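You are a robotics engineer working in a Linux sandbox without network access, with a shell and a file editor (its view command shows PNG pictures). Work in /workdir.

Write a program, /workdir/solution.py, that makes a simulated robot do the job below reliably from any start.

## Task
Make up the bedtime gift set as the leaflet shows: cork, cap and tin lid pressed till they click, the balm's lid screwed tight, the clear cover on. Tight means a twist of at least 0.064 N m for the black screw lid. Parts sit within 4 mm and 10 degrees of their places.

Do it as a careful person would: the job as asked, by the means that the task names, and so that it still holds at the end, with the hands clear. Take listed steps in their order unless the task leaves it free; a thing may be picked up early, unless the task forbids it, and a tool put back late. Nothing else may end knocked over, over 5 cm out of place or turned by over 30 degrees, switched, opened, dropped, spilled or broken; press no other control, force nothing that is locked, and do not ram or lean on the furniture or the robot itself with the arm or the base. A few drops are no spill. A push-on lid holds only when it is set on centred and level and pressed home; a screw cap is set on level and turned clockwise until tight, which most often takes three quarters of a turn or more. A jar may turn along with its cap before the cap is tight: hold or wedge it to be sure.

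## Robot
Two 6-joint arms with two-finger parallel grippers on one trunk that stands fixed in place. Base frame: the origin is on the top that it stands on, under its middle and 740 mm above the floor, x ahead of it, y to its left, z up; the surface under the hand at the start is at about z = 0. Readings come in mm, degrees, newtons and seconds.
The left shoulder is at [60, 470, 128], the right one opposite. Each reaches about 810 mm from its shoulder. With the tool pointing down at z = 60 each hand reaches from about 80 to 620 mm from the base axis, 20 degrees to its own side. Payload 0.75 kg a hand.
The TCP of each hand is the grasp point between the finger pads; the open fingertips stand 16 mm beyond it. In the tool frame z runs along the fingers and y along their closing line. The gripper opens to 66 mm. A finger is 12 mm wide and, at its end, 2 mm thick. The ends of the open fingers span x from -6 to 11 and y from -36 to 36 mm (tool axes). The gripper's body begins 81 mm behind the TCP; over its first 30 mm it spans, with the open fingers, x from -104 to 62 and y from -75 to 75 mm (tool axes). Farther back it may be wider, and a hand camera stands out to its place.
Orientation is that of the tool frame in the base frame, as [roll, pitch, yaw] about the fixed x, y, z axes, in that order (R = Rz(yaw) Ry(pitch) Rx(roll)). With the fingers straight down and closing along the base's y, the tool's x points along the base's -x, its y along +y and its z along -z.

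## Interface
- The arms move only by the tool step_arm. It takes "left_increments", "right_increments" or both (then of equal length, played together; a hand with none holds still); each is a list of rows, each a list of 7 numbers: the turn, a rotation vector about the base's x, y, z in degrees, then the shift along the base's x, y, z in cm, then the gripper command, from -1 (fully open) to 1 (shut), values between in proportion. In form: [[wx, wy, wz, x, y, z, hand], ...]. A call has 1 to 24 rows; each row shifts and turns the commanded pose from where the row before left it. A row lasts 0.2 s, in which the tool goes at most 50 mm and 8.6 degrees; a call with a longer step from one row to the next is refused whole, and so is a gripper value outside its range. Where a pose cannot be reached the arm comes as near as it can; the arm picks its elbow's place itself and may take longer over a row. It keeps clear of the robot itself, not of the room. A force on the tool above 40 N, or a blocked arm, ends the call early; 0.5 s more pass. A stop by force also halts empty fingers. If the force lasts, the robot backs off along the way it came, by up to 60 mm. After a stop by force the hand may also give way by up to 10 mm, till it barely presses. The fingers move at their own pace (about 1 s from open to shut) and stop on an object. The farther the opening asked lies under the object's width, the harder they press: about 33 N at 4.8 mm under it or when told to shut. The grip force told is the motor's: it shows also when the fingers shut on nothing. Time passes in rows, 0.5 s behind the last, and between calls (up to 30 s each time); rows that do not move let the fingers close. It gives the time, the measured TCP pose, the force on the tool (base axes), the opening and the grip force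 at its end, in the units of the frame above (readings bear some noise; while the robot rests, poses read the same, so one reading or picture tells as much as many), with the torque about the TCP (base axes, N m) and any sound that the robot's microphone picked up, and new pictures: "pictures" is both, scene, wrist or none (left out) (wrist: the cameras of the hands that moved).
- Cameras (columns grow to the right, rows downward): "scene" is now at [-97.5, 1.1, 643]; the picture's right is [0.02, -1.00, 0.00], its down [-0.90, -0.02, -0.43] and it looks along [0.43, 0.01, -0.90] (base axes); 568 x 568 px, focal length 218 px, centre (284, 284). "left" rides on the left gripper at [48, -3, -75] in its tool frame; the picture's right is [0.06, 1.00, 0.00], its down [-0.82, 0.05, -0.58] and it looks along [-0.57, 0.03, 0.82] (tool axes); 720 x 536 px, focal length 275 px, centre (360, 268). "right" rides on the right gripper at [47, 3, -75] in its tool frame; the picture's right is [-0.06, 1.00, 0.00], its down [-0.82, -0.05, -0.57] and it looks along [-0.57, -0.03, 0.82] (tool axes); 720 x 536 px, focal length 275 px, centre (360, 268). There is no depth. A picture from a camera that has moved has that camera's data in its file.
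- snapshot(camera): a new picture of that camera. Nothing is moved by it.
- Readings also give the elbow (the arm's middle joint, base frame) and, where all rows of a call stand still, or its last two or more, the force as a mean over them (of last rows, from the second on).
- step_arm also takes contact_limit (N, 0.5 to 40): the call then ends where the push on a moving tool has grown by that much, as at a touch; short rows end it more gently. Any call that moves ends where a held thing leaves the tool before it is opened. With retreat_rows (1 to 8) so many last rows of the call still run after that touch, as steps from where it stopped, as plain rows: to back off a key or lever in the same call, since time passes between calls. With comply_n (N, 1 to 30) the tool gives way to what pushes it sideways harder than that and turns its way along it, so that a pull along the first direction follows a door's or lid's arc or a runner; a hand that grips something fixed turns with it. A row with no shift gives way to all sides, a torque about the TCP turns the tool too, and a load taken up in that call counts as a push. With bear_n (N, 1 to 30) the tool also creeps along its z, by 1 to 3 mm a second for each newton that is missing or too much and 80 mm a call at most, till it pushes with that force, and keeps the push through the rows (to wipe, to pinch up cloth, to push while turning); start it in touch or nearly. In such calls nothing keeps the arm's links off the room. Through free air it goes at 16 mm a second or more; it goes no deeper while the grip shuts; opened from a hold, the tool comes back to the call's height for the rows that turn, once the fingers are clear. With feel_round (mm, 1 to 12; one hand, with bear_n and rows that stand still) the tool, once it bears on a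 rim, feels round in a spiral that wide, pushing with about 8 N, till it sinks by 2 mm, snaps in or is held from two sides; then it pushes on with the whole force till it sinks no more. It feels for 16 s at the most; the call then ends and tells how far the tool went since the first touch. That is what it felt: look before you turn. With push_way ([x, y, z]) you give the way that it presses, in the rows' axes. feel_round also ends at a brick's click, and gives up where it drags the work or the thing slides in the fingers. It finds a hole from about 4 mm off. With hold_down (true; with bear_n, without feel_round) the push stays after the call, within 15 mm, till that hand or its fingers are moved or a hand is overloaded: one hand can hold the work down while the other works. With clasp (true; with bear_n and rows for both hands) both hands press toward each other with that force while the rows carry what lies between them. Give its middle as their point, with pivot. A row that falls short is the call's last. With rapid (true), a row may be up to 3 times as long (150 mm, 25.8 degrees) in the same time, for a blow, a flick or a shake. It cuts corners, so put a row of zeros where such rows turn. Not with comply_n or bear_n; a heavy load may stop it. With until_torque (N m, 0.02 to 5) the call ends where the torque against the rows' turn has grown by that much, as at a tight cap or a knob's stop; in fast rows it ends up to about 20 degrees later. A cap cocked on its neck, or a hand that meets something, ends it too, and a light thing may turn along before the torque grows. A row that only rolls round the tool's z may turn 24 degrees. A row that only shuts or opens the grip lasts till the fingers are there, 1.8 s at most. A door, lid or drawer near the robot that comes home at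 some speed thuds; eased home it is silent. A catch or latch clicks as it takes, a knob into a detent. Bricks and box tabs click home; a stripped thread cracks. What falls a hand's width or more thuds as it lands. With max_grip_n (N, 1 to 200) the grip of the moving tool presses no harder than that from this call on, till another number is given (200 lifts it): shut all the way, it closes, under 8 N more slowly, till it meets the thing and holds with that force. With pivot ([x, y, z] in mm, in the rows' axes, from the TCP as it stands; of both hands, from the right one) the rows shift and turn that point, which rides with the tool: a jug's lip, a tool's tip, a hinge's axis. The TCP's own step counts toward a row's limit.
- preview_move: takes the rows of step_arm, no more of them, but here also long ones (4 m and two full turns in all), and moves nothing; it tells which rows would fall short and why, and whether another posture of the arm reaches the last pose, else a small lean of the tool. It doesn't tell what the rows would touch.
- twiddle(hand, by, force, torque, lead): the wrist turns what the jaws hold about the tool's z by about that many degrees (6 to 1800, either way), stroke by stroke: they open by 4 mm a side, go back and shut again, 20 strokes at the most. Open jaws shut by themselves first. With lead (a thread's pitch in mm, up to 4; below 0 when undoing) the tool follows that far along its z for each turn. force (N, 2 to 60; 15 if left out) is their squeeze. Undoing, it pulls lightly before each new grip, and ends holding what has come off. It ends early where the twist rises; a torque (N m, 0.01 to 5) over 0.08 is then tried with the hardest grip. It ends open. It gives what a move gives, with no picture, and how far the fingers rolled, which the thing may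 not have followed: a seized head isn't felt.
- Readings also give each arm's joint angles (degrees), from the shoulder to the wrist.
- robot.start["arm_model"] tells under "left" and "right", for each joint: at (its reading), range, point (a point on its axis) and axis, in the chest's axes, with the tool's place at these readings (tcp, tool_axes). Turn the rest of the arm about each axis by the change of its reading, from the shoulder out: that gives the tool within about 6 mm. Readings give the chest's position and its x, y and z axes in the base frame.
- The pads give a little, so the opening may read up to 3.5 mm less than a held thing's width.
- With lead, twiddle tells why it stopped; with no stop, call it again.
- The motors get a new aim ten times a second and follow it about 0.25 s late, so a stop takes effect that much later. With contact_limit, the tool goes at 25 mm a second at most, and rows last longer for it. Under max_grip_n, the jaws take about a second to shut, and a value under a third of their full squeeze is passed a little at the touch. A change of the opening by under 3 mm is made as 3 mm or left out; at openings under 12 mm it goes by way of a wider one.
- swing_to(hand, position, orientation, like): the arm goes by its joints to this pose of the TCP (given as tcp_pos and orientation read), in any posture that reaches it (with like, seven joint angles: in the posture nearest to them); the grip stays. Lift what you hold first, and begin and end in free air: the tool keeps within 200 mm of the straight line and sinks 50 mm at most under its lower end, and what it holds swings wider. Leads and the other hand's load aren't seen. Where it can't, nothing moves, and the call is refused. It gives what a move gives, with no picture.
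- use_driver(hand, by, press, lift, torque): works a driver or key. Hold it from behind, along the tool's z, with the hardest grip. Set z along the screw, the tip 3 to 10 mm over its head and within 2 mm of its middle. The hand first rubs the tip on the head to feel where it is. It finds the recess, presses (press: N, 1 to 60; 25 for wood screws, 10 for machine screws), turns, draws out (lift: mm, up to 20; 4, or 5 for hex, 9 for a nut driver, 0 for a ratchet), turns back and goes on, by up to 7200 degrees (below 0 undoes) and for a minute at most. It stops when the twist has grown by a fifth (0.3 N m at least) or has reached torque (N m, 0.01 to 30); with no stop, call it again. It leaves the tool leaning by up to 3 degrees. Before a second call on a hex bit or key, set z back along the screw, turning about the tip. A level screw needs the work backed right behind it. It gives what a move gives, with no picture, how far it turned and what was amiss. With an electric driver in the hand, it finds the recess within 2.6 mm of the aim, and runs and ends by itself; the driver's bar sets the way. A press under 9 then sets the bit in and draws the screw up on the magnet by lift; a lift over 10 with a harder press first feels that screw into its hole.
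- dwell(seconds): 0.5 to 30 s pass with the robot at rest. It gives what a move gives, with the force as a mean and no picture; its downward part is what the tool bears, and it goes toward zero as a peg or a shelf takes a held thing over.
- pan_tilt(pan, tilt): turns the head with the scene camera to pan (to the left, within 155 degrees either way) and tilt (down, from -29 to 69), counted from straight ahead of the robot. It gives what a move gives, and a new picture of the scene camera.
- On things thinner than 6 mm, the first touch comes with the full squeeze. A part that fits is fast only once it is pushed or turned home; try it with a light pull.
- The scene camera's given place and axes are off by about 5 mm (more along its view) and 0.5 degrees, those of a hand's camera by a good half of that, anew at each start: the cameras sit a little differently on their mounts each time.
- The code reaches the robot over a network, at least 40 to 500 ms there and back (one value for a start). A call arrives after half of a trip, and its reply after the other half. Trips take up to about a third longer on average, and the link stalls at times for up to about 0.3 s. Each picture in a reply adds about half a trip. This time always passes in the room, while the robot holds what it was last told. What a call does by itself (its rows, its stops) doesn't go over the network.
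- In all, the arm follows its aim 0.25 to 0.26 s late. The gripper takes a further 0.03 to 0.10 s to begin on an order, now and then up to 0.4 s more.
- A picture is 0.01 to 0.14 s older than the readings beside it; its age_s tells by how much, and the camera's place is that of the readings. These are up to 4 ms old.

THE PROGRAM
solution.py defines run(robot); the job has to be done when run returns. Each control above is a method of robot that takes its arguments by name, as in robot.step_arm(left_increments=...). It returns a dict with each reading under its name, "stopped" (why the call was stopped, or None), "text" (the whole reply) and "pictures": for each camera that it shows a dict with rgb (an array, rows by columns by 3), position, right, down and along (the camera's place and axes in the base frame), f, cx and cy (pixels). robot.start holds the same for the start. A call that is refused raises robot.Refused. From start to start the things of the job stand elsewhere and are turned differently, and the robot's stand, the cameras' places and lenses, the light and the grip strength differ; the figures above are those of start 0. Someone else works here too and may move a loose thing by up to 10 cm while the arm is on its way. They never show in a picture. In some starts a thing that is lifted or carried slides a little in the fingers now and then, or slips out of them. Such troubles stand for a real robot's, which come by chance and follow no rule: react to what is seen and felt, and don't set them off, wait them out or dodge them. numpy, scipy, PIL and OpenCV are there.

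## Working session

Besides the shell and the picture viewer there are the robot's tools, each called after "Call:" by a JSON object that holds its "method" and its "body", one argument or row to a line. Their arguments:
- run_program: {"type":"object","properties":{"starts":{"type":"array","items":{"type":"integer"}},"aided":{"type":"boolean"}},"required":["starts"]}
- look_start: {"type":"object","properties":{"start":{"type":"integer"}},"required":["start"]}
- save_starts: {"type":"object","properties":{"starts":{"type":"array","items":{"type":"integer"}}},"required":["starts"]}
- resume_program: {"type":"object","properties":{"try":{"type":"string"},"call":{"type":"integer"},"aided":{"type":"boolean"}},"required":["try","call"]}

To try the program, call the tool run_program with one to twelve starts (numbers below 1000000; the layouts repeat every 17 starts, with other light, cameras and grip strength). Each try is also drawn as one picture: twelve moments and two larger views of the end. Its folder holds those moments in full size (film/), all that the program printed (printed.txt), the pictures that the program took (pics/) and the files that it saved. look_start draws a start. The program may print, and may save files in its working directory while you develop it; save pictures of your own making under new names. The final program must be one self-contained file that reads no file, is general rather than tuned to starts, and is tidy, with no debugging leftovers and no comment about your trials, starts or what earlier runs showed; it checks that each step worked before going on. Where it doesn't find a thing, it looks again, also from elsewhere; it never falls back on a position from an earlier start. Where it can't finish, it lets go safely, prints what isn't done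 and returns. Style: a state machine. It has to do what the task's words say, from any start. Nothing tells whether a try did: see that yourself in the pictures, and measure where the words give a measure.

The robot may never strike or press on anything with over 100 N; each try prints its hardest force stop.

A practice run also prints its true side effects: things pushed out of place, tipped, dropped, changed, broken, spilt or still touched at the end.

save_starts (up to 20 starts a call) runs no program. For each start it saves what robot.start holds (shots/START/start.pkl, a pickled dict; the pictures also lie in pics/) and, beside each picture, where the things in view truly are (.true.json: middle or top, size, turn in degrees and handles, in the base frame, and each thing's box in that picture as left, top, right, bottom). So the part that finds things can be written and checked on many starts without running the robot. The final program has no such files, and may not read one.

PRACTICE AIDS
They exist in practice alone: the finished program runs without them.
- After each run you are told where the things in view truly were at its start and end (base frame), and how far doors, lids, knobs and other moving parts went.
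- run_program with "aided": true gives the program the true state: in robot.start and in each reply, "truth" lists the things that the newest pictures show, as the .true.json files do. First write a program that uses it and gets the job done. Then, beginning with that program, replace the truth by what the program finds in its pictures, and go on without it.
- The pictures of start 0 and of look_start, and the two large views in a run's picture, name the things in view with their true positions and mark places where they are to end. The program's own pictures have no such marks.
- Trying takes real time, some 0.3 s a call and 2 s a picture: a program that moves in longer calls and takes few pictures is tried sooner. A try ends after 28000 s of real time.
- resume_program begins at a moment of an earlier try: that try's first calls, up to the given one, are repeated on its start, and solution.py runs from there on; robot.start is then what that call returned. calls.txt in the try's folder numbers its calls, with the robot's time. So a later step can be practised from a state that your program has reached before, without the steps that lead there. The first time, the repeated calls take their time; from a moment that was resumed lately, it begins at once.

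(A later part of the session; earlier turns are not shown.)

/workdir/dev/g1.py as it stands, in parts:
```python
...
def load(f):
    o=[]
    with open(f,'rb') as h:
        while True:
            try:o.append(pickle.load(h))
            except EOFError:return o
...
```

```bash
cd /workdir && cat src/f_arm.py; cat src/c_belief.py
```

```text
# ---------------------------------------------------------------- moving an arm

PLAY = np.radians([0.2, 0.4, 0.29, 0.25, 0.3, 0.22])  # how far friction makes each joint trail
SAG = np.radians([0, 2.9, 1.1, 0, 0, 0])  # how far the arm's weight draws it, per metre of lever
GRIND = 0.57  # the share of that sag by which the weight adds to the play
STIFFNESS = np.array([62, 111, 144, 8, 54, 5.6]) * 1e3  # N mm per radian
SLACK = doubt(0.6, 0.2)  # what the arm's model leaves unexplained
SHOULDER, ROLL, FINE = 1, 5, [0, 3, 4, 5]
WIDEST, HARDEST = 66.0, 200.0


class Trouble(Exception):
    """A step did not work out."""


class Arm:
    def __init__(self, robot, side, belief):
        self.robot, self.side, self.belief = robot, side, belief
        self.chain = Chain(robot.start, side)
        self.base = Shape([Solid(np.vstack([circle(r, z, *self.chain.shoulder[:2], n=16) for z in (0, top)]))
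                           for r, top in ((92, 135), (45, 330))])
        errors = np.radians([1.3, 0.6, 0.6, 2.3, 2.3, 2.3, 0.01, 1.5, 1.5, 2, 2, 0.01])
        self.joints = belief.put(Joints(self.chain), None, np.zeros(12), np.diag(errors ** 2))
        self.hand = belief.put(Body(), self.joints, np.eye(4), SLACK)
        self.fingers = belief.put(Part("fingers", None), self.hand, np.eye(4), doubt(0.4, 0.1))
        self.sounds = ""
        self.read(robot.start)
        mount = inv(self.reading) @ camera_pose(robot.start["pictures"][side])
        self.camera = belief.put(Camera(), self.hand, mount, doubt(2.5, 0.25))
        self.view().balance()
        self.bias, self.way = np.zeros(6), np.zeros(6)
        self.opening, self.grip_limit = WIDEST, HARDEST
        self.load = None
        self.let_drift()

    def read(self, reply):
        self.reply = reply
        self.sounds += " " + str(reply.get("heard") or "")
        turned = Rotation.from_euler("xyz", reply[self.side + "_orientation"], degrees=True)
        self.reading = frame(turned.as_matrix(), reply[self.side + "_tcp_pos"])
        angles = np.radians(reply[self.side + "_joint angles"])[JOINTS]
        exact = self.chain.inverse(self.reading, angles)
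        self.q = angles if exact is None else exact
        self.belief.fade(self.hand, np.exp(-norm(self.q - self.joints.q)), SLACK)
        self.joints.read(self.q)
        self.width = reply[self.side + "_grip_width"]
        self.squeeze = reply[self.side + "_gripper_force"]
        self.fingers.looks = fingers(round(self.width))
        elbow, wrist = reply[self.side + "_elbow"], apply(self.reading, self.chain.wrist)
        hand = np.vstack([oblong(166, 150, z, x=-21) for z in (-81, -120)] + [oblong(20, 80, 16)])
        joints = [self.chain.shoulder, elbow, wrist, apply(self.reading, (0, 0, -100))]
        self.links = Shape([self.base.solids[0], Solid(apply(self.reading, hand))]
                           + [bar(a, b, 45) for a, b in zip(joints, joints[1:])])

    def pose(self):
        return self.hand.pose()

    def solve(self, goal, near=None, margin=4.0):
        """The readings of the joints at which the hand truly has that pose, or None."""
        goal = goal @ inv(self.hand.value)
        if self.chain.stretch(goal) > 0.995:
            return None
        q = self.chain.inverse(goal, self.posture(goal) if near is None else near)
        if q is None:
            return None
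        if near is None:
            q = wrap(q, 2 * np.pi)
        q = q - self.joints.error_at(q)
        low, high = self.chain.limits.T
        return q if np.degrees(np.minimum(q - low, high - q)).min() > margin else None

    def posture(self, goal):
        """Roughly the joint angles for the goal, with the elbow up and the wrist bent down."""
        q = np.radians([0, 20, 70, 0, 80, 0.0])
        x, y, _ = apply(goal, self.chain.wrist) - self.chain.shoulder
        q[0] = np.arctan2(y, x) * np.sign(self.chain.axes[0, 2])
        T, J = self.chain.forward(q)
        q[ROLL] = np.radians(yaw_of(inv(T) @ goal)) * np.sign(J[3:, ROLL] @ T[:3, 2])
        return q

    def rates(self, point):
        """How a point that rides with the hand shifts and turns per radian of each joint."""
        T, J = self.joints.forward()
        return np.vstack([J[:3] + np.cross(J[3:].T, point - T[:3, 3]).T, J[3:]])

    def let_drift(self):
        """The commanded pose is no longer known, except that it is near the measured one."""
        self.command, self.aim, self.adrift = self.reading, self.q, True

    def anchor(self):
        """In free air: makes the commanded pose known again."""
        if self.adrift:
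            orientation = Rotation.from_matrix(self.command[:3, :3]).as_euler("xyz", degrees=True)
            try:
                self.read(self.robot.swing_to(
                    hand=self.side, position=self.command[:3, 3].tolist(), orientation=orientation.tolist(),
                    like=self.reply[self.side + "_joint angles"]))
            except self.robot.Refused:
                note("anchor refused")  #D
                return
            self.adrift = False

    def play(self, aims, hold=0, look=False):
        """Sends joint aims, one a row."""
        rows, grip = [], 1 - 2 * self.opening / WIDEST
        for aim in aims:
            pose = self.chain.forward(aim)[0]
            step = gap(pose, self.command)
            count = int(max(norm(step[:3]) / 48, np.degrees(norm(step[3:])) / 8.4)) + 1
            rows += [[*np.degrees(step[3:] / count).tolist(), *(step[:3] / 10 / count).tolist(), grip]] * count
            self.command, self.aim = pose, aim
        rows += [[0, 0, 0, 0, 0, 0, grip]] * hold
        for first in range(0, len(rows), 24):
            pictures = "wrist" if look and first + 24 >= len(rows) else "none"
            self.read(self.robot.step_arm(**{self.side + "_increments": rows[first:first + 24]},
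                                          pictures=pictures, max_grip_n=self.grip_limit))
            short = any(key.startswith(self.side + " hand out of reach") for key in self.reply)
            if self.reply["stopped"] or short:
                self.let_drift()
                raise Trouble(f"the {self.side} arm stopped: {self.reply['stopped'] or 'out of reach'}")

    def rest(self, q, way=0):
        """The aim that holds the joints at q: free of friction, or about to slip the given way."""
        sag = SAG * self.joints.levers_at(q)
        return q + sag + self.bias + way * (PLAY + GRIND * np.abs(sag))

    def lead(self, path):
        """The aims that draw the joints along the path against their friction."""
        aims, turned, last = [], np.zeros(6), self.q.copy()
        for q in path:
            going = np.abs(q - last) > np.radians(0.05)
            way = np.where(going, np.sign(q - last), self.way)
            turned = turned * (way == self.way) + np.abs(q - last) * going
            self.way, last = way, np.where(going, q, last)
            aims.append(self.rest(q, way))
        return aims, turned

    def follow(self, poses, look=False, free=True, shake=0.0):
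        """Goes through the poses, one a row. In free air it learns how far the joints trail."""
        path, q = [], self.q
        for pose in poses:
            q = self.solve(pose, q, margin=1.0)
            if q is None:
                raise Trouble(f"the {self.side} arm cannot reach where it has to go")
            path.append(q)
        aims, turned = self.lead(path)
        if shake:
            aims += [aims[-1], *shaken(self.rest(q), shake)]
            turned[FINE], self.way = np.inf, np.zeros(6)
        self.play(aims, 1, look)
        if free:
            self.bias += np.minimum(turned / np.radians(1.5), 0.55) * np.clip(q - self.q, -0.02, 0.02)

    def line(self, start, goal, pace):
        """Poses on the straight way, at most pace mm apart, that ease in at the goal."""
        way = gap(goal, start)
        count = int(max(norm(way[:3]) / pace, np.degrees(norm(way[3:])) / 5)) + 1
        return [nudge(start, way * share) for share in eased(count)]

    def go(self, goal, pace=20, **options):
        self.follow(self.line(self.pose(), goal, pace), **options)

    def turns_for(self, error):
        """The turns of the joints that take out a small error of the hand."""
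        return np.linalg.lstsq(self.joints.forward()[1], error, rcond=1e-5)[0]

    def learn(self, goal):
        """In free air: if the hand has clearly missed its goal, the next moves allow for that."""
        error = gap(goal, self.pose())
        if norm(error[:2]) > 3.5:
            self.bias += 0.5 * self.turns_for(error)

    def correct(self, error):
        """Adds the hand's error to the command, which creeps up on the goal without overshoot."""
        self.play([self.aim + self.turns_for(error)], 1)

    def trim(self, point, error, shake, look=False):
        """Takes out a point's level error and its yaw with the joints that follow small orders."""
        weights = np.array([10, 10, 0, 60, 60, 1000])
        aim = self.aim.copy()
        aim[FINE] += np.linalg.lstsq(self.rates(point)[:, FINE] * weights[:, None],
                                     error * weights, rcond=None)[0]
        self.play(shaken(aim, shake), 1, look)

    def lag(self, point):
        """How far the point has stayed above where the shoulder was told to bring it."""
        rate = self.rates(point)[2, SHOULDER]
        return (self.rest(self.q, -np.sign(rate)) - self.aim)[SHOULDER] * rate

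    def sink(self, point, depth, wiggle=0.0, look=False):
        """Lowers the point by the shoulder alone, which keeps it on a known arc."""
        rate, slack = self.rates(point)[2, SHOULDER], max(0, -self.lag(point))
        aims = np.tile(self.aim, (int(depth / 2) + 2, 1))
        aims[:, SHOULDER] -= (slack + np.linspace(0, depth, len(aims))) / rate
        aims[:-1, ROLL] += np.radians(wiggle) * (-1) ** np.arange(len(aims) - 1)
        self.way[SHOULDER] = -np.sign(rate)
        self.play(aims, 1, look)

    def bear(self, q, point, force):
        """From the joint angles q, at which the point touches, presses straight down."""
        give = -force * self.rates(point)[2] / STIFFNESS
        aim = self.rest(q, np.tanh(give / PLAY)) + give
        self.play([self.aim + (aim - self.aim) * share for share in (0.33, 0.67, 1)], 1)

    def ease(self, point):
        """Stops the shoulder from pushing the point down."""
        aim = self.aim.copy()
        aim[SHOULDER] = self.rest(self.q)[SHOULDER]
        if self.lag(point) > 3:
            self.play([aim], 1)

    def roll(self, degrees):
        """Turns the hand about its own axis: clockwise, if it points down."""
        self.play([self.aim + self.chain.clockwise * np.radians(degrees) * np.eye(6)[ROLL]], 1)

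    def rolled(self):
        """How far the hand is turned clockwise from the middle of its range, in degrees."""
        return self.chain.clockwise * np.degrees(self.q[ROLL])

    def twist(self):
        """The torque against a clockwise turn, with the wrist's friction."""
        return -self.reading[:3, 2] @ self.reply[self.side + "_wrist_torque"]

    def set_fingers(self, opening, limit=HARDEST):
        self.opening, self.grip_limit = float(np.clip(opening, 0, WIDEST)), limit
        self.play([], 3)

    def view(self):
        """A picture from where the hand is now."""
        pictures = self.reply.get("pictures") or {}
        if self.side not in pictures:
            pictures = self.robot.snapshot(camera=self.side)["pictures"]
        return View(pictures[self.side], self.camera)


def eased(count):
    """Shares of a way in count even steps, of which the last is cut into two."""
    return [k / count for k in range(1, count)] + [1 - 0.3 / count, 1.0]


def shaken(aim, degrees):
    """The aim with a jerk of the hand's roll, which frees the light joints from friction."""
    return [aim, aim + np.radians(degrees) * np.eye(6)[ROLL], aim]


# ---------------------------------------------------------------- what is known of all poses

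JOINTS = [0, 1, 3, 4, 5, 6]


class Chain:
    """The kinematics of one arm."""

    def __init__(self, start, side):
        model = start["arm_model"][side]
        chest = frame(np.array(start["chest axes"]).T, start["chest position"])
        axes = np.array(model["axis"])[JOINTS] @ chest[:3, :3].T
        self.axes = axes / np.linalg.norm(axes, axis=1)[:, None]
        self.points = apply(chest, np.array(model["point"])[JOINTS])
        self.at = np.radians(model["at"])[JOINTS]
        self.limits = np.radians(model["range"])[JOINTS]
        self.tool = chest @ frame(rot(rotvec(np.array(model["tool_axes"]).T)), model["tcp"])
        self.shoulder, elbow, wrist = self.points[[1, 2, 4]]
        self.wrist = apply(inv(self.tool), wrist)
        self.clockwise = np.sign(self.axes[-1] @ self.tool[:3, 2])
        self.span = norm(elbow - self.shoulder) + norm(wrist - elbow)

    def forward(self, q):
        """The tool's pose, and its gap per radian of each joint."""
        T, axes, points = np.eye(4), [], []
        for axis, point, angle in zip(self.axes, self.points, q - self.at):
            axes.append(T[:3, :3] @ axis)
            points.append(apply(T, point))
            R = rot(axis * angle)
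            T = T @ frame(R, point - R @ point)
        T = T @ self.tool
        axes = np.array(axes)
        return T, np.vstack([np.cross(axes, T[:3, 3] - np.array(points)).T, axes.T])

    def inverse(self, goal, q):
        """The joint angles near q that reach the goal, or None."""
        for _ in range(30):
            T, J = self.forward(q)
            step = np.linalg.lstsq(J, gap(goal, T), rcond=1e-7)[0]
            size = np.abs(step).max()
            q = q + step * min(1.0, 0.4 / max(size, 1e-9))
            if size < 2e-4:
                return q
        return None

    def stretch(self, goal):
        """How far the arm has to be stretched for the goal; 1 is straight."""
        return norm(apply(goal, self.wrist) - self.shoulder) / self.span


class Body:
    """Something whose pose on its parent (or in the base frame) is to be estimated."""

    def __init__(self, parent=None, value=None):
        self.parent, self.value = parent, value
        self.slot = None

    def pose(self):
        return self.parent.pose() @ self.value if self.parent else self.value

    def twists(self):
        return adjoint(self.pose())

    def corrected(self, value, error):
        return moved(value, error)


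class Joints(Body):
    """An arm's end. Its value is the joints' error: six fixed parts and six that grow with load."""

    def __init__(self, chain):
        super().__init__()
        self.chain = chain
        self.read(chain.at)

    def read(self, q):
        self.q, self.levers, self.memory = q, self.levers_at(q), (None, None)

    def levers_at(self, q):
        T, J = self.chain.forward(q)
        return (J[2] + np.cross(J[3:].T, -100 * T[:3, 2])[:, 2]) / 1000

    def error_at(self, q):
        return self.value[:6] + self.value[6:] * self.levers_at(q)

    def forward(self):
        angles = self.q + self.value[:6] + self.value[6:] * self.levers
        if not np.array_equal(angles, self.memory[0]):
            self.memory = angles, self.chain.forward(angles)
        return self.memory[1]

    def pose(self):
        return self.forward()[0]

    def twists(self):
        T, J = self.forward()
        return adjoint(frame(None, T[:3, 3])) @ np.hstack([J, J * self.levers])

    def corrected(self, value, error):
        return value + error


class Belief:
    """An iterated Kalman filter over a tree of bodies."""

    def __init__(self):
        self.bodies = []
        self.P = np.zeros((0, 0))

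    def put(self, body, parent, value, covariance):
        """Gives the body a new place, forgetting what was known of it."""
        if body.slot is None:
            body.slot = slice(len(self.P), len(self.P) + len(covariance))
            self.bodies.append(body)
            self.P = np.pad(self.P, (0, len(covariance)))
        body.parent, body.value = parent, value
        self.P[body.slot, :] = self.P[:, body.slot] = 0
        self.P[body.slot, body.slot] = covariance
        return body

    def loosen(self, body, covariance):
        self.P[body.slot, body.slot] += covariance

    def fade(self, body, kept, covariance):
        """Lets a body that strays about its parent with that covariance stray anew."""
        body.value = moved(np.eye(4), kept * motion(body.value, np.eye(4)))
        self.P[body.slot, :] *= kept
        self.P[:, body.slot] *= kept
        self.loosen(body, (1 - kept ** 2) * covariance)

    def relation(self, body, other):
        """The pose of body on other, and its move per error of the state."""
        H = np.zeros((6, len(self.P)))
        for link, sign in ((body, 1), (other, -1)):
            while link:
                H[:, link.slot] += sign * link.twists()
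                link = link.parent
        pose = body.pose()
        return inv(other.pose()) @ pose if other else pose, adjoint(inv(pose)) @ H

    def guess(self, body, other):
        """The pose of body on other, and its covariance."""
        pose, H = self.relation(body, other)
        return pose, H @ self.P @ H.T + doubt(0, 0)

    def hand_over(self, body, parent):
        """From now on the body rides on another parent."""
        value, H = self.relation(body, parent)
        F = np.eye(len(self.P))
        F[body.slot] = H
        self.P = F @ self.P @ F.T
        body.parent, body.value = parent, value

    def observe(self, body, other, pose, information, pull=np.zeros(6)):
        """Takes in a measurement whose cost at moved(pose, d) is d'information d/2 - pull'd."""
        before = [b.value for b in self.bodies]
        error = np.zeros(len(self.P))
        for _ in range(3):
            now, H = self.relation(body, other)
            gain = self.P @ H.T @ np.linalg.inv(np.eye(6) + information @ H @ self.P @ H.T)
            error = gain @ (pull + information @ (H @ error - motion(now, pose)))
            for b, value in zip(self.bodies, before):
                b.value = b.corrected(value, error[b.slot])
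        self.P -= gain @ information @ H @ self.P
        self.P = (self.P + self.P.T) / 2
```

```bash
cd /workdir && cat src/g_world.py; python3 - <<'E'
import pickle
s=pickle.load(open('shots/136/start.pkl','rb'))
for k,v in s.items():
    if k not in('pictures','arm_model','text'): print(k,v)
print(s['arm_model']['left']['range'], s['arm_model']['left']['at'])
E
```

```text
# ---------------------------------------------------------------- keeping track of the things

FOUND, SURE = 0.5, 0.85  # levels of trust
FLATS = {"packaging board": BOARD_TOP, "goods board": BOARD_TOP, "box": FLOOR, "foam": FOAM_TOP}
BOARDS = ("packaging board", "goods board")


def on_plane(mm, degrees):
    return doubt((mm, mm, 0), (0, 0, degrees))


def covers(part, points, margin=0):
    """Which points lie over or under the part, grown by the margin."""
    local = apply(inv(part.pose()), points)[..., :2]
    if not part.shape.period:
        return np.linalg.norm(local, axis=-1) < part.shape.radius + margin
    return (np.abs(local) < part.shape.corners[:, :2].max(0) + margin).all(-1)


def rides_on(body, other):
    return body.parent is not None and (body.parent is other or rides_on(body.parent, other))


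def weight(match):
    """How far a match counts as a find: less if much of the thing is hidden."""
    return match.merit * min(1, 0.55 + 0.6 * match.seen)


class World:
    def __init__(self, robot):
        self.robot = robot
        self.belief = Belief()
        self.arms = {side: Arm(robot, side, self.belief) for side in ("left", "right")}
        self.head = Camera()
        self.scene(robot.start).balance()
        self.parts = {name: Part(name, SHAPES[name]) for name in TINTS}

    def present(self):
        return [part for part in self.parts.values() if part.trust]

    def scene(self, reply):
        picture = reply["pictures"]["scene"]
        self.belief.put(self.head, None, camera_pose(picture), doubt((5, 5, 8), 0.5))
        return View(picture, self.head)

    def blockers(self, view, *left_out):
        eye = view.camera.pose()
        things = [part for part in self.present() if part.name not in BOARDS]
        things += [arm.fingers for arm in self.arms.values()]
        return ([(thing.looks, inv(thing.pose()) @ eye) for thing in things if thing not in left_out]
                + [(arm.base if arm.camera is view.camera else arm.links, eye) for arm in self.arms.values()])

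    def laden(self, part):
        """The part and all that rides on it, and their shape as a whole."""
        group = [part] + [other for other in self.present() if rides_on(other, part)]
        if len(group) == 1:
            return group, part.looks
        shapes = [member.looks.mapped(inv(part.pose()) @ member.pose()) for member in group]
        return group, Shape([solid for shape in shapes for solid in shape.solids],
                            [shape.marks for shape in shapes], 360)

    def match(self, view, part, extra=0):
        pose, covariance = self.belief.guess(part, view.camera)
        group, shape = self.laden(part) if part.name == "box" else ([part], part.looks)
        return view.match(shape, pose, covariance + extra, self.blockers(view, *group))

    def accept(self, view, part, match, slack=0.1):
        unsure = doubt(4, 1.2) if part.name in BOARDS else doubt(slack, slack)  # their twin edges deceive
        temper = np.linalg.inv(np.eye(6) + match.information @ unsure)
        self.belief.observe(part, view.camera, match.pose, temper @ match.information, temper @ match.pull)

    def fit(self, view, part, *doubts, least=0.45, slack=0.1):
        """Updates the part's pose from the view, allowing for the doubts if that fits better.

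        Tells whether the part was there, or None if too little of it is in sight.
        """
        best, extra = self.match(view, part), 0
        for wider in doubts:
            if best.merit < 0.8 and best.seen > 0.2:
                match = self.match(view, part, wider)
                if match.merit * min(1, match.seen / best.seen + 0.1) > best.merit + 0.15:
                    best, extra = match, wider
        good = best.support > least and best.seen > 0.12
        trace_fit(self, view, part, best, extra, good, least)  #D
        if good:
            self.belief.loosen(part, extra)
            self.accept(view, part, best, slack)
            return True
        return False if best.seen > 0.45 else None

    def fit_squash(self, view, part, axes, scale):
        """Finds how much a held part is narrowed and sheared along the y of these axes."""
        def merit(guess):
            part.looks = part.shape.squashed(axes, *guess)
            return self.match(view, part).merit

        best = max((np.array([scale, shear]) for shear in np.linspace(-0.2, 0.2, 9)), key=merit)
        for step in (0.02, 0.01, 0.005):
            best = max(best + step * np.array([(0, 0), (1, 0), (-1, 0), (0, 1), (0, -1)]), key=merit)
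        note("squash", best, "guess", scale)  #D
        part.looks = part.shape.squashed(axes, *best)

    def scan(self, view, seek=True):
        """Checks the loose things near the camera, the clearest first, and seeks the doubtful ones."""
        eye = view.camera.pose()[:3, 3]
        near = [part for part in self.present() if not part.parent and part.name != "leaflet"
                and norm(part.pose()[:3, 3] - eye) < 520]
        for part in near:
            self.belief.loosen(part, on_plane(0.2, 0.1 * bool(part.shape.period)))
        for part in [part for part in near if not self.fit(view, part, least=0.72, slack=0.2)]:
            there = self.fit(view, part, on_plane(5, 4), least=0.4 if part.name == "box" else 0.45, slack=0.3)
            if there is False:
                part.trust = 0.0
            if not there:
                near.remove(part)
        for part in near:
            part.trust += 0.3 * (part.shape.lying is None)  # a fallen part may be taken end for end
        self.search(view, [part for part in self.parts.values()
                           if seek and part.trust < SURE and not part.parent and part.name != "leaflet"])
        return near

    def search(self, view, parts):
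        """Seeks the parts all over the view; a better find replaces a doubtful one."""
        for group in ([p for p in parts if p.shape.radius > 50], [p for p in parts if p.shape.radius <= 50]):
            finds = {part: self.best_place(view, part) for part in group}
            while finds:
                part = max(finds, key=lambda p: weight(finds[p][0]))
                match, place, stance = finds.pop(part)
                if weight(match) > max(FOUND, part.trust):
                    part.shape = part.looks = stance
                    self.stand(part, place)
                    self.accept(view, part, match, 0.3)
                    part.trust = weight(match)
                    for other, (_, spot, _) in finds.items():
                        if spot is not None and norm(spot[:2, 3] - place[:2, 3]) < 40 + part.shape.radius:
                            finds[other] = self.best_place(view, other)

    def best_place(self, view, part):
        """The best match of the part in the view, with its place and its stance.

        A lying shape can borrow the straight edges of other things, so it has to win by a margin.
        """
        finds = [(*self.locate(view, part, stance), stance) for stance in part.stances]
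        return max([find for find in finds if weight(find[0]) > FOUND] or finds,
                   key=lambda find: weight(find[0]) - 0.15 * (find[2].lying is not None))

    def locate(self, view, part, stance):
        group, whole = self.laden(part)
        shape, blockers = stance if len(group) == 1 else whole, self.blockers(view, *group)
        half = 45 if part.name == "leaflet" else shape.period / 2
        yaws = np.arange(-half, half, max(3, 300 / shape.radius)) if half else [0]
        tints = TINTS[part.name] if len(group) == 1 else (("purple", "pink"), 0.15)
        if shape.lying is not None:
            tints = tints[0][:1], 0.5
        spread_of = np.sqrt(self.belief.guess(view.camera, None)[1].diagonal())
        tilt = 0.3 + np.degrees(spread_of[3:].max())
        level = doubt((30, 30, 0.5 + spread_of[:3].max()), (tilt, tilt, 20))
        base, best, place = inv(view.camera.pose()), Match(None), None
        for pose in view.sweep(shape, tints, self.spots(view, group), yaws, blockers):
            loose = view.narrowed(shape, base @ pose, level + self.askew(part, shape, pose), 2.5)
            match = view.match(shape, base @ pose, loose, blockers)
            if match.seen > 0.35 and weight(match) > weight(best):
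                best, place = match, pose
        trace_search(self, view, part, best)  #D
        return best, place

    def spots(self, view, group):
        """The free places in view where the group's first part could stand."""
        size = group[0].shape.radius
        others = [other for other in self.present() if other not in group]
        flats = [other for other in others if other.name in FLATS and group[0].name not in BOARDS
                 and other.shape.radius > size]
        levels = [0] + [flat.pose()[2, 3] + FLATS[flat.name] for flat in flats]
        found = []
        for level in {round(level) for level in levels}:
            spots = view.floor(level, 3 if size < 50 else 4)
            under = np.array([np.ones(len(spots))] + [covers(flat, spots) for flat in flats])
            found.append(spots[np.round((under.T * levels).max(1)) == level])
        spots = np.vstack(found)
        spots = spots[(np.abs(spots[:, :2] - (350, 0)) < (350 if size > 200 else 280, 600)).all(1)]
        if self.parts["box"] in flats:  # its walls look like the sides of a purple thing
            spots = spots[covers(self.parts["box"], spots, -28) | ~covers(self.parts["box"], spots, 9)]
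        if self.parts["foam"] in flats:  # an empty hole looks like a dark lid
            for hole in apply(self.parts["foam"].pose(), np.array([(*hole, 0) for hole in HOLES.values()])):
                spots = spots[np.linalg.norm((spots - hole)[:, :2], axis=1) > 14]
        for other in others:
            if other not in flats and (group[0].name in BOARDS) <= (other.name in BOARDS):
                spots = spots[~covers(other, spots)]
        return spots

    def stand(self, part, pose):
        """Sets the part down; one without a front is taken to face the way the goods board does."""
        board = self.parts["goods board"]
        if board.trust and not part.shape.period:
            pose = pose @ turn("z", yaw_of(board.pose()))
        level = doubt((30, 30, 0.4), (0.1, 0.1, 20 * bool(part.shape.period)))
        self.belief.put(part, None, pose, level + self.askew(part, part.shape, pose))

    def askew(self, part, shape, pose):
        """The added doubt of a fallen part's pose, if it lies across the edge of another thing."""
        under = (covers(other, apply(pose, shape.corners)) for other in self.present() if other is not part)
        across = shape.lying is not None and any(0 < points.mean() < 1 for points in under)
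        return doubt((0, 0, 4), (0, 7, 0)) * across

    def free_spots(self, terrain, radius):
        """Level places of that radius on the table or on a board, with room round them."""
        boards = [self.parts[name] for name in BOARDS if self.parts[name].trust]
        for x, y in np.mgrid[155:471:30, -450:451:30].reshape(2, -1).T:
            ring = circle(radius, 0, x, y, n=12)
            level = BOARD_TOP * any(covers(board, ring).all() for board in boards)
            cramped = any(norm(arm.chain.shoulder[:2] - (x, y)) < 190 for arm in self.arms.values())
            if not cramped and terrain.headroom(np.vstack([ring, (x, y, 0)]), 12) + level >= 0:
                yield np.array([x, y, level])

    def terrain(self, *left_out):
        solids = [apply(part.pose(), solid.corners) for part in self.parts.values()
                  if part.value is not None and part not in left_out for solid in part.shape.bulk]
        return Terrain(solids + [solid.corners for arm in self.arms.values() for solid in arm.base.solids])


class Terrain:
    """The height of whatever stands on the table, on a grid."""

    CELL, CORNER = 2.0, np.array([-200.0, -800.0])

    def __init__(self, solids):
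        self.maps = {0: np.zeros((800, 550), np.float32)}
        for corners in sorted(solids, key=lambda c: c[:, 2].max()):
            outline = cv2.convexHull(np.int32((corners[:, :2] - self.CORNER) / self.CELL * 16))
            cv2.fillConvexPoly(self.maps[0], outline, float(corners[:, 2].max()), shift=4)

    def headroom(self, points, margin):
        """How far the points stay above everything within that margin of them."""
        if margin not in self.maps:
            cells = 2 * round(margin / self.CELL) + 1
            disc = cv2.getStructuringElement(cv2.MORPH_ELLIPSE, (cells, cells))
            self.maps[margin] = cv2.dilate(self.maps[0], disc)
        x, y = np.clip(np.round((points[:, :2] - self.CORNER) / self.CELL), 0, (549, 799)).astype(int).T
        return (points[:, 2] - self.maps[margin][y, x]).min()

    def room(self, points):
        """The widest of a few margins that the points keep; 0 if they keep none."""
        return max([0] + [m for m in (2, 4, 8, 12) if self.headroom(points, m) > min(m, 2)])


def between(a, b, count):
    return np.linspace(np.array(a, float), np.array(b, float), count)


@lru_cache(maxsize=None)
def hand_points(opening):
    """Points on the underside of a hand, in the tool frame."""
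    rails = [between(a, b, 12) for a, b in (
        ((7, 0, 17), (19, 6, -45)), ((7, 2.3, 17), (19, 29, -45)),
        ((-2, 0, 17), (-25, 6, -45)), ((-2, 2.3, 17), (-25, 29, -45)))]
    finger = np.vstack(rails + [[(x, y, -55) for x in (-25, 0, 22) for y in (15, 30, 40)]])
    finger = finger + (0, opening / 2, 0)
    body = [(x, y, -81) for x in np.linspace(-104, 62, 12) for y in np.linspace(-75, 75, 11)]
    camera = [(x, y, -70) for x in (37, 57) for y in (-12, 12)]
    wrist = [circle(r, z, n=12) for r, z in ((65, -125), (55, -170), (55, -215))]
    return np.vstack([finger, finger * (1, -1, 1), body, camera, *wrist])
stopped None
time_s 0.0
left_tcp_pos [289.8, -7.9, 215.7]
left_orientation [179.3, -0.3, 179.9]
left_force [-0.8, 0.9, -0.8]
left_wrist_torque [0.15, 0.1, 0.03]
left_grip_width 66.0
left_gripper_force 0.1
left_joint angles [64.3, 51.8, 0.0, 8.5, 0.0, 120.6, 64.2]
left_elbow [178.0, 224.2, 266.9]
right_tcp_pos [365.6, -289.1, 219.5]
right_orientation [-179.7, -0.5, -180.0]
right_force [0.5, -0.3, 0.6]
right_wrist_torque [0.03, -0.02, -0.05]
right_grip_width 66.0
right_gripper_force 0.1
right_joint angles [30.6, -0.4, 0.0, 92.2, 0.0, 88.9, 30.5]
right_elbow [109.0, -441.0, 427.9]
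chest position [0.0, 0.1, 128.0]
chest axes [[1.0, 0.0, 0.0], [0.0, 1.0, 0.0], [0.0, 0.0, 1.0]]
head pan, tilt [2.2, 60.0]
[[-175.0, 175.0], [-104.0, 70.0], [0.0, 0.0], [2.0, 178.0], [-175.0, 175.0], [-105.0, 126.0], [-175.0, 175.0]] [64.32, 51.81, 0.0, 8.47, 0.02, 120.56, 64.23]
```

View /workdir/runs/034_start137/film.png

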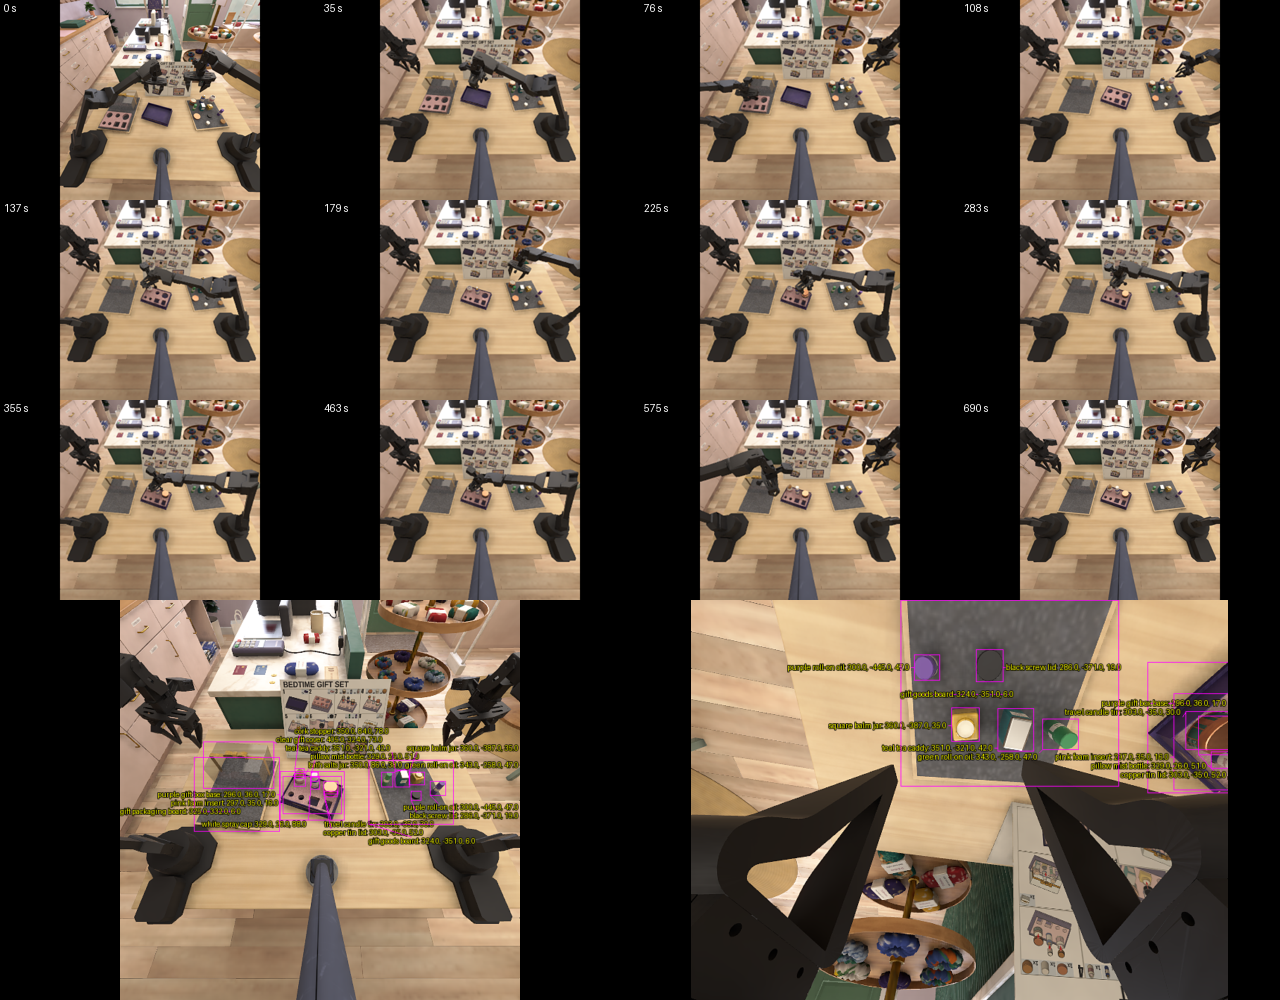

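```bash
cd /workdir && cat dev/rp.py; cat dev/fake.py | head -70; ls runs/034_start137 | head; ls runs/034_start137/pics | wc -l; sed -n 1,3p runs/034_start137/calls.txt | cut -c1-300; wc -l runs/034_start137/calls.txt
```

```text
"""replays the pictures of a tidy (untraced) run: rp.Pics(run,start)"""
exec(open('/workdir/dev/off.py').read())
import os
note=trace_fit=trace_search=trace_state=lambda *a:None
def deg6(d): return np.r_[d[:3],np.degrees(d[3:])]
def pic(f):
    p=json.load(open(f[:-3]+'json')); p['rgb']=cast(cv2.imread(f)[...,::-1].copy()); return p
CAST=np.array(eval(os.environ.get('CAST','1,1,1')))
def cast(im): return np.uint8(np.clip(im*CAST,0,255))
class Rb:
    class Refused(Exception): pass
    def __init__(s,start):
        s.start=pickle.load(open(f'/workdir/shots/{start}/start.pkl','rb'))
        for p in s.start['pictures'].values(): p['rgb']=cast(p['rgb'])
def pose_arm(job,side,p,width=66.):
    rb=job.robot; arm=job.world.arms[side]; st=rb.start
    T0=frame(Rotation.from_euler('xyz',st[side+'_orientation'],degrees=True).as_matrix(),st[side+'_tcp_pos'])
    T=camera_pose(p)@inv(inv(T0)@camera_pose(st['pictures'][side]))
    q=wrap(arm.chain.inverse(T,arm.posture(T)),2*np.pi)
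    r=dict(st); r['pictures']={side:p}; r[side+'_tcp_pos']=T[:3,3]; r[side+'_orientation']=Rotation.from_matrix(T[:3,:3]).as_euler('xyz',degrees=True)
    a=np.zeros(7); a[JOINTS]=np.degrees(q); r[side+'_joint angles']=a; r[side+'_grip_width']=width
    arm.read(r); return arm
def survey(run,start,upto=999,after=None):
    rb=Rb(start); job=Job(rb); w=job.world
    for arm in w.arms.values(): w.fit(arm.view(),arm.fingers,least=.7)
    job.glance(rb.start,'box',*BOARDS)
    for arm in w.arms.values(): w.scan(arm.view(),seek=False)
    for f in sorted(glob.glob(f'/workdir/runs/{run}/pics/*.png')):
        n,side=os.path.basename(f)[:-4].split('_'); n=int(n)
        if n==0 or n>upto: continue
        p=pic(f)
        if side=='scene':
            for arm in w.arms.values(): arm.links=Shape([arm.base.solids[0]])
        if side=='scene': job.glance({'pictures':{'scene':p}},'leaflet','box',*BOARDS); continue
        arm=pose_arm(job,side,p); v=arm.view(); w.fit(v,arm.fingers,least=.7); w.scan(v)
        if after: after(n,job,v)
    return job
tilt_of=lambda T:np.degrees(np.arccos(np.clip(T[2,2],-1,1)))
"""kinematic dry run of solution.py: vision stubbed, truth from the saved start"""
import sys,pickle,json,glob,os,numpy as np
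G={}; exec(compile(open('/workdir/solution.py').read(),'solution.py','exec'),G)
globals().update({k:v for k,v in G.items() if not k.startswith('__')})
class Fake:
    class Refused(Exception): pass
    def __init__(s,n):
        s.start=pickle.load(open(f'/workdir/shots/{n}/start.pkl','rb'))
        s.start['truth']=list({t['name']:t for f in glob.glob(f'/workdir/shots/{n}/pics/000_*.true.json') for t in json.load(open(f))['things']}.values())
        names=[t['name'] for t in s.start['truth']]
        for nm,c,top in (('gift goods board',[325,-360,6],12),('gift packaging board',[320,300,6],12),('gift set leaflet',[590,-30,133],265)):
            if nm not in names: s.start['truth'].append(dict(name=nm,centre=c,yaw=-90,tilt=0,foot_top_z=[0,top]))
        s.r=dict(s.start); s.ch={a:Chain(s.start,a) for a in('left','right')}; s.q={a:s.ch[a].at.copy() for a in s.ch}; s.T={a:s.ch[a].forward(s.q[a])[0] for a in s.ch}; s.t=0
    def step_arm(s,**k):
        for a in s.ch:
            rows=k.get(a+'_increments')
            if not rows: continue
            assert 1<=len(rows)<=24
            for r in rows:
                assert norm(r[:3])<=8.6 and norm(r[3:6])<=5 and -1<=r[6]<=1
                s.T[a]=nudge(s.T[a],np.r_[np.array(r[3:6])*10,np.radians(r[:3])]); q=s.ch[a].inverse(s.T[a],s.q[a]); s.q[a]=s.q[a] if q is None else q
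            s.t+=.2*len(rows)+.9; T=s.ch[a].forward(s.q[a])[0]
            s.r[a+'_tcp_pos']=T[:3,3].tolist(); s.r[a+'_orientation']=Rotation.from_matrix(T[:3,:3]).as_euler('xyz',degrees=True).tolist()
            s.r[a+'_joint angles']=np.insert(np.degrees(s.q[a]),2,0).tolist(); s.r[a+'_grip_width']=(1-r[6])*33; s.r[a+'_gripper_force']=20
            s.roll=getattr(s,'roll',0)+(-sum(x[2] for x in rows) if len(rows)<=3 and r[6]==1 and norm(rows[0][3:6])<.01 else 0); s.r[a+'_wrist_torque']=[0,0,.3 if s.roll>350 else .05]
            s.r['heard']='snap' if r[6]==1 and len(rows)==4 else None
        s.r['time_s']=s.t; s.r.pop('arm_model',0); return dict(s.r)
    def twiddle(s,**k): return dict(s.r,text='tight')
    def swing_to(s,**k): return dict(s.r)
    def pan_tilt(s,**k): return dict(s.r)
G['PLAY'][:]=1e-9; G['SAG'][:]=0
G['World'].fit=lambda *a,**k:True
G['World'].scan=lambda s,*a,**k:s.present()
G['Arm'].view=lambda s:type('V',(),{'balance':lambda s:0})(); G['World'].fit_squash=lambda *a:None; G['Shape'].squashed=lambda s,*a:s
G['Job'].gripping=lambda s:True
def glance(j,*a):
    for n,p in j.world.parts.items():
        T=j.robot.pose(n)
        if p.value is None and T is not None: j.world.belief.put(p,None,T,doubt(1,1)); p.trust=1
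G['Job'].glance=glance
G['checkpoint']=lambda *a:None
os.makedirs('/tmp/fake',exist_ok=True); os.chdir('/tmp/fake')
for n in map(int,sys.argv[1:]):
    open('log.txt','w'); f=Fake(n); t=time.process_time(); G['DEV']['calls']=0
    G['run'](f); print(n,'sim',round(f.t),'cpu',round(time.process_time()-t),'calls',G['DEV']['calls'],flush=True)
calls.txt
film
film.png
pics
printed.txt
solution.py
314
1 9.4 s step_arm
2 10.2 s swing_to
3 12.8 s step_arm
259 runs/034_start137/calls.txt
```

```bash
cd /workdir && python3 - <<'E'
import pickle,glob
import numpy as np
r=[]
for f in sorted(glob.glob('shots/*/start.pkl')):
    s=pickle.load(open(f,'rb'))
    r.append((int(f.split('/')[1]),s['left_joint angles'][3],s['left_joint angles'][5],s['right_joint angles'][3],s['left_tcp_pos'],s['right_tcp_pos']))
r.sort(key=lambda t:t[1])
for t in r[:12]: print(t)
print(len(r), min(t[3] for t in r))
E
cat src/e_view.py
```

```text
(136, 8.5, 120.6, 92.2, [289.8, -7.9, 215.7], [365.6, -289.1, 219.5])
(129, 12.1, 118.8, 81.6, [353.1, 28.5, 215.3], [394.3, -290.0, 244.8])
(3, 12.2, 118.7, 84.6, [289.5, -8.1, 215.6], [375.7, -369.4, 281.9])
(526, 13.0, 118.6, 86.9, [353.3, 29.2, 213.9], [298.7, -293.5, 302.4])
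(70, 13.2, 118.2, 80.8, [290.1, -7.6, 216.2], [312.4, -278.3, 310.5])
(523, 13.7, 117.9, 82.0, [352.8, 27.9, 215.9], [425.3, -314.6, 219.1])
(8, 14.4, 117.7, 86.8, [353.3, 29.1, 216.6], [371.5, -442.5, 289.7])
(9, 15.2, 117.3, 90.9, [290.0, -6.9, 217.7], [341.0, -396.4, 290.1])
(501, 15.5, 117.1, 80.7, [289.8, -7.1, 216.4], [324.1, -405.2, 344.5])
(512, 16.6, 116.6, 74.8, [353.6, 30.2, 216.6], [315.0, -275.7, 329.9])
(543, 16.7, 116.6, 102.3, [353.6, 29.9, 216.7], [320.0, -361.0, 243.9])
(52, 16.8, 116.4, 80.9, [353.1, 29.0, 215.0], [388.3, -273.8, 243.2])
115 70.0


# ---------------------------------------------------------------- matching shapes to pictures

def camera_pose(picture):
    axes = np.array([picture["right"], picture["down"], picture["along"]]).T
    return frame(rot(rotvec(axes)), picture["position"])


def sample(image, at):
    """The image's values at these pixel positions; zero outside it."""
    at = np.asarray(at, np.float32)
    flat = at.reshape(-1, 2)
    rows = np.pad(flat, ((0, -len(flat) % 256 or 256), (0, 0))).reshape(-1, 256, 2)
    values = cv2.remap(image, rows, None, cv2.INTER_LINEAR)
    return values.reshape(-1, *image.shape[2:])[:len(flat)].reshape(at.shape[:-1] + image.shape[2:])


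class Camera(Body):
    gain = 1  # of red, green and blue; it evens out the light and the camera's colour cast


class Match:
    """A pose of a shape in a camera's axes, and how the picture bears it out."""

    def __init__(self, pose, seen=0.0, support=0.0, information=None, pull=None, surprise=0.0):
        self.pose = pose
        self.seen = seen  # the share of its lines that is in sight
        self.support = support  # the share of those that lies on edges of the picture
        self.information, self.pull = information, pull
        self.surprise = surprise  #D
        self.merit = support - 0.004 * surprise


class View:
    """One picture, with the camera that took it."""

    def __init__(self, picture, camera):
        self.camera = camera
        self.rgb = picture["rgb"]
        self.f = picture["f"]
        self.centre = np.array([picture["cx"], picture["cy"]]) - 0.5
        self.size = np.array(self.rgb.shape[1::-1])
        self.image = cv2.GaussianBlur(self.rgb.astype(np.float32), (0, 0), 0.6)
        tone = np.log(cv2.GaussianBlur(self.image, (0, 0), 0.6) + 25)
        gx, gy = cv2.Sobel(tone, -1, 1, 0) / 8, cv2.Sobel(tone, -1, 0, 1) / 8
        xx, yy, xy = ((a * b) @ np.ones(3, np.float32) for a, b in ((gx, gx), (gy, gy), (gx, gy)))
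        self.grain = {0: np.dstack([xx - yy, 2 * xy]) / (xx + yy + np.float32(0.035 ** 2))[..., None]}

    def project(self, points):
        return self.f * points[..., :2] / np.maximum(points[..., 2:], 1) + self.centre

    def agreement(self, pixels, normals, blur):
        """Near 1 where an edge runs across the normal, near -1 where one runs along it."""
        if blur not in self.grain:
            self.grain[blur] = cv2.GaussianBlur(self.grain[0], (0, 0), blur) * max(1, 0.6 * blur)
        nx, ny = normals[..., 0], normals[..., 1]
        grain = sample(self.grain[blur], pixels)
        return grain[..., 0] * (nx * nx - ny * ny) + grain[..., 1] * 2 * nx * ny

    def shown(self, pose, points, blockers):
        """Which points of a thing at this pose are in the picture and not hidden."""
        points = apply(pose, points)
        pixels = self.project(points)
        free = (points[:, 2] > 15) & ((pixels > 4) & (pixels < self.size - 5)).all(1)
        for shape, place in blockers:
            free[free] = ~shape.hides(place[:3, 3], apply(place, points[free]), 0.6)
        return free

    def lines(self, shape, pose, blockers, most=320):
        """Points on the shape's lines that are in sight, the lines' ways, and the share in sight."""
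        eye = inv(pose)[:3, 3]
        step = np.clip(shape.radius * self.f / norm(eye) / 28, 2.5, 6) / self.f
        points, ways = shape.edges(eye, step)
        keep = np.flatnonzero(self.shown(pose, points, blockers))
        seen = len(keep) / len(points) if len(keep) >= 14 else 0.0
        keep = keep[np.linspace(0, len(keep) - 1, min(most, len(keep))).astype(int)]
        return points[keep], ways[keep], seen

    def trace(self, pose, points, ways):
        """The points' pixels, the lines' normals there, and the pixels' moves per move of the pose."""
        seen = apply(pose, points)
        lens = np.zeros((len(seen), 2, 3))
        lens[:, 0, 0] = lens[:, 1, 1] = 1
        lens[:, :, 2] = -seen[:, :2] / seen[:, 2:]
        by_shift = (lens * (self.f / seen[:, 2])[:, None, None]) @ pose[:3, :3]
        along = np.einsum("nij,nj->ni", by_shift, ways)
        along /= np.linalg.norm(along, axis=1)[:, None] + 1e-9
        moves = np.concatenate([by_shift, np.cross(points[:, None], by_shift)], axis=2)
        return self.project(seen), along[:, ::-1] * (1, -1), moves

    def snap(self, pixels, normals, reach):
        """How far along the normals the nearest clear edges lie, and how clear they are."""
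        steps = np.arange(-reach - 1, reach + 1.01, 0.5)
        across = pixels[:, None] + normals[:, None] * steps[:, None]
        beside = normals[:, None, ::-1] * (1.3, -1.3)
        colours = sum(sample(self.image, across + k * beside) for k in (-1, 0, 1)) / 3
        slope = np.linalg.norm(colours[:, 2:] - colours[:, :-2], axis=2)
        left, middle, right = slope[:, :-2], slope[:, 1:-1], slope[:, 2:]
        steps = steps[2:-2]
        merit = np.sqrt(middle) * (middle >= left) * (middle > right) * np.exp(-(steps / reach) ** 2)
        best = np.arange(len(pixels)), merit.argmax(1)
        a, b, c = left[best], middle[best], right[best]
        offsets = steps[best[1]] + 0.5 * np.clip(0.5 * (a - c) / (a - 2 * b + c - 1e-6), -0.5, 0.5)
        return offsets, (merit[best] > 0) * b ** 2 / (b ** 2 + 6.0 ** 2)

    def candidates(self, shape, pose, covariance, blockers):
        """The few poses within the doubt whose lines lie best on edges of the picture."""
        points, ways, seen = self.lines(shape, pose, blockers, most=110)
        if not seen:
            return []
        pixels, normals, moves = self.trace(pose, points, ways)
        root = np.linalg.cholesky(covariance)
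        across = np.einsum("ni,nij->nj", normals, moves) @ root
        _, reach, axes = np.linalg.svd(across / np.sqrt(len(points)), full_matrices=False)
        if reach[0] < 0.7:
            return [pose]
        basis = root @ axes.T * (reach > 0.15)
        if not shape.period:
            basis[5] = 0
        flow = (moves @ basis).reshape(-1, 6).astype(np.float32)
        dice = np.random.default_rng(0)
        best, width = np.zeros((1, 6)), np.full(6, 1.5)
        for blur in [b for b in (4, 2) if reach[0] > 1.5 * b] + [1]:
            tries = best[dice.integers(len(best), size=1500)] + dice.normal(size=(1500, 6)) * width
            tries = np.vstack([best, tries])
            shifted = pixels + (tries.astype(np.float32) @ flow.T).reshape(len(tries), -1, 2)
            score = self.agreement(shifted, normals, blur).mean(1) - 0.004 * (tries ** 2).sum(1)
            best = tries[distinct(tries * reach, score, 1.5 * blur, 12 if blur > 1 else 3)]
            width = np.minimum(0.6 * blur / (reach + 1e-9), 0.7)
        return [moved(pose, basis @ b) for b in best]

    def polish(self, shape, pose, expected, covariance, blockers):
        """Settles the pose on the picture's edges, held by what was expected."""
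        stiffness = np.linalg.inv(covariance)
        for reach, renew in ((3.5, True), (2.5, False), (2, True), (1.5, False)):
            if renew:
                points, ways, seen = self.lines(shape, pose, blockers)
                if not seen:
                    return Match(pose)
            pixels, normals, moves = self.trace(pose, points, ways)
            offsets, clarity = self.snap(pixels, normals, reach)
            A = np.einsum("ni,nij->nj", normals, moves)
            astray, step = motion(pose, expected), np.zeros(6)
            for _ in range(4):
                misses = offsets - A @ step
                weights = clarity / (1 + (misses / (0.25 * reach)) ** 2) / 0.3 ** 2 * min(1, 40 / len(A))
                information = A.T @ (A * weights[:, None])
                step = np.linalg.solve(information + stiffness,
                                       A.T @ (weights * offsets) - stiffness @ astray)
            pose = moved(pose, step)
        misses = offsets - A @ step
        agreement = np.clip(self.agreement(pixels + moves @ step, normals, 0), 0, 1)
        support = np.mean(np.sqrt(agreement) * np.exp(-(misses / 0.9) ** 2) * (clarity > 0))
        return Match(pose, seen, support, information, A.T @ (weights * misses),
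                     (astray + step) @ stiffness @ (astray + step))

    def match(self, shape, expected, covariance, blockers):
        matches = [self.polish(shape, pose, expected, covariance, blockers)
                   for pose in self.candidates(shape, expected, covariance, blockers)]
        return max(matches, key=lambda m: m.merit, default=Match(expected))

    def narrowed(self, shape, pose, covariance, within):
        """The covariance, given that the shape lies within so many pixels of the right place."""
        moves = self.trace(pose, shape.corners, shape.corners)[2].reshape(-1, 6)
        return np.linalg.inv(np.linalg.inv(covariance) + moves.T @ moves / len(moves) / within ** 2)

    def tinted(self, colours):
        """1 where the picture has one of these colours."""
        hue, saturation, brightness = cv2.split(cv2.cvtColor(self.image * self.camera.gain, cv2.COLOR_RGB2HSV))
        brightness = np.minimum(brightness / 255, 1)
        masks = [((hue - h[0]) % 360 <= h[1] - h[0]) & (s[0] <= saturation) & (saturation <= s[1])
                 & (v[0] <= brightness) & (brightness <= v[1])
                 for h, s, v in (COLOURS[colour] for colour in colours)]
        return np.float32(np.any(masks, axis=0))

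    def floor(self, height, step):
        """The points at that height, in the base frame, that every step-th pixel looks at."""
        eye = self.camera.pose()
        pixels = np.mgrid[:self.size[0]:step, :self.size[1]:step].reshape(2, -1).T
        rays = np.c_[(pixels - self.centre) / self.f, np.ones(len(pixels))] @ eye[:3, :3].T
        rays = rays[rays[:, 2] < -0.3]
        return eye[:3, 3] + rays * (height - eye[2, 3]) / rays[:, 2:]

    def balance(self):
        """Sets the camera's gain by the colour of the table, which has to fill much of the picture."""
        spots = self.floor(0, 6)
        spots = spots[(np.abs(spots[:, :2] - (300, 0)) < (200, 550)).all(1)]
        pixels = self.project(apply(inv(self.camera.pose()), spots))
        wood = pixels[sample(self.tinted(["wood"]), pixels) > 0.5]
        if len(wood) > 0.1 * len(pixels):
            self.camera.gain = WOOD / np.median(sample(self.image, wood), axis=0)

    def sweep(self, shape, tints, spots, yaws, blockers):
        """The poses, of these spots and yaws, at which the shape's colours and lines show best."""
        base, core, lies = inv(self.camera.pose()), shape.core(), shape.lying is not None
        tint, least = self.tinted(tints[0]), tints[1]

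        def share(at, yaw):
            return sample(tint, self.project(apply(base, at[:, None] + apply(turn("z", yaw), core)))).mean(1)

        shares = np.max([share(spots, yaw) for yaw in (range(0, 360, 20) if lies else [0])], axis=0)
        fitting = shares >= least
        fitting[fitting] = self.shown(base, spots[fitting] + core[-7:].mean(0), blockers)
        spots, shares = spots[fitting], shares[fitting]
        reach, found = max(35, 0.6 * shape.radius), []
        for middle in spots[distinct(spots, shares, reach, 60 if shape.radius < 50 else 12)]:
            near = spots[np.linalg.norm(spots - middle, axis=1) < reach]
            steps = np.float32((near - middle) @ base[:3, :3].T)[:, None]
            for yaw in yaws:
                pose = base @ upright(*middle, yaw)
                points, ways, seen = self.lines(shape, pose, blockers, most=70)
                if seen > 0.2:
                    normals = self.trace(pose, points, ways)[1]
                    pixels = self.project(np.float32(apply(pose, points)) + steps)
                    scores = self.agreement(pixels, normals, 2).mean(1) * min(1, 0.4 + seen)
                    if lies:
                        scores[share(near, yaw) < least] = -np.inf
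                    found.append((*near[scores.argmax()], yaw, scores.max()))
        found = np.reshape(found, (-1, 5))
        places = found[:, :4] * (1, 1, 1, np.radians(shape.radius))
        return [upright(*found[i, :4]) for i in distinct(places, found[:, 4], 0.25 * shape.radius, 4)]


def distinct(points, scores, apart, count):
    """The indices of the best points that lie at least so far from one another."""
    scores, chosen = np.array(scores, float), []
    while len(chosen) < count and len(scores) and scores.max() > -np.inf:
        chosen.append(scores.argmax())
        scores[np.linalg.norm(points - points[chosen[-1]], axis=1) < apart] = -np.inf
    return chosen
```

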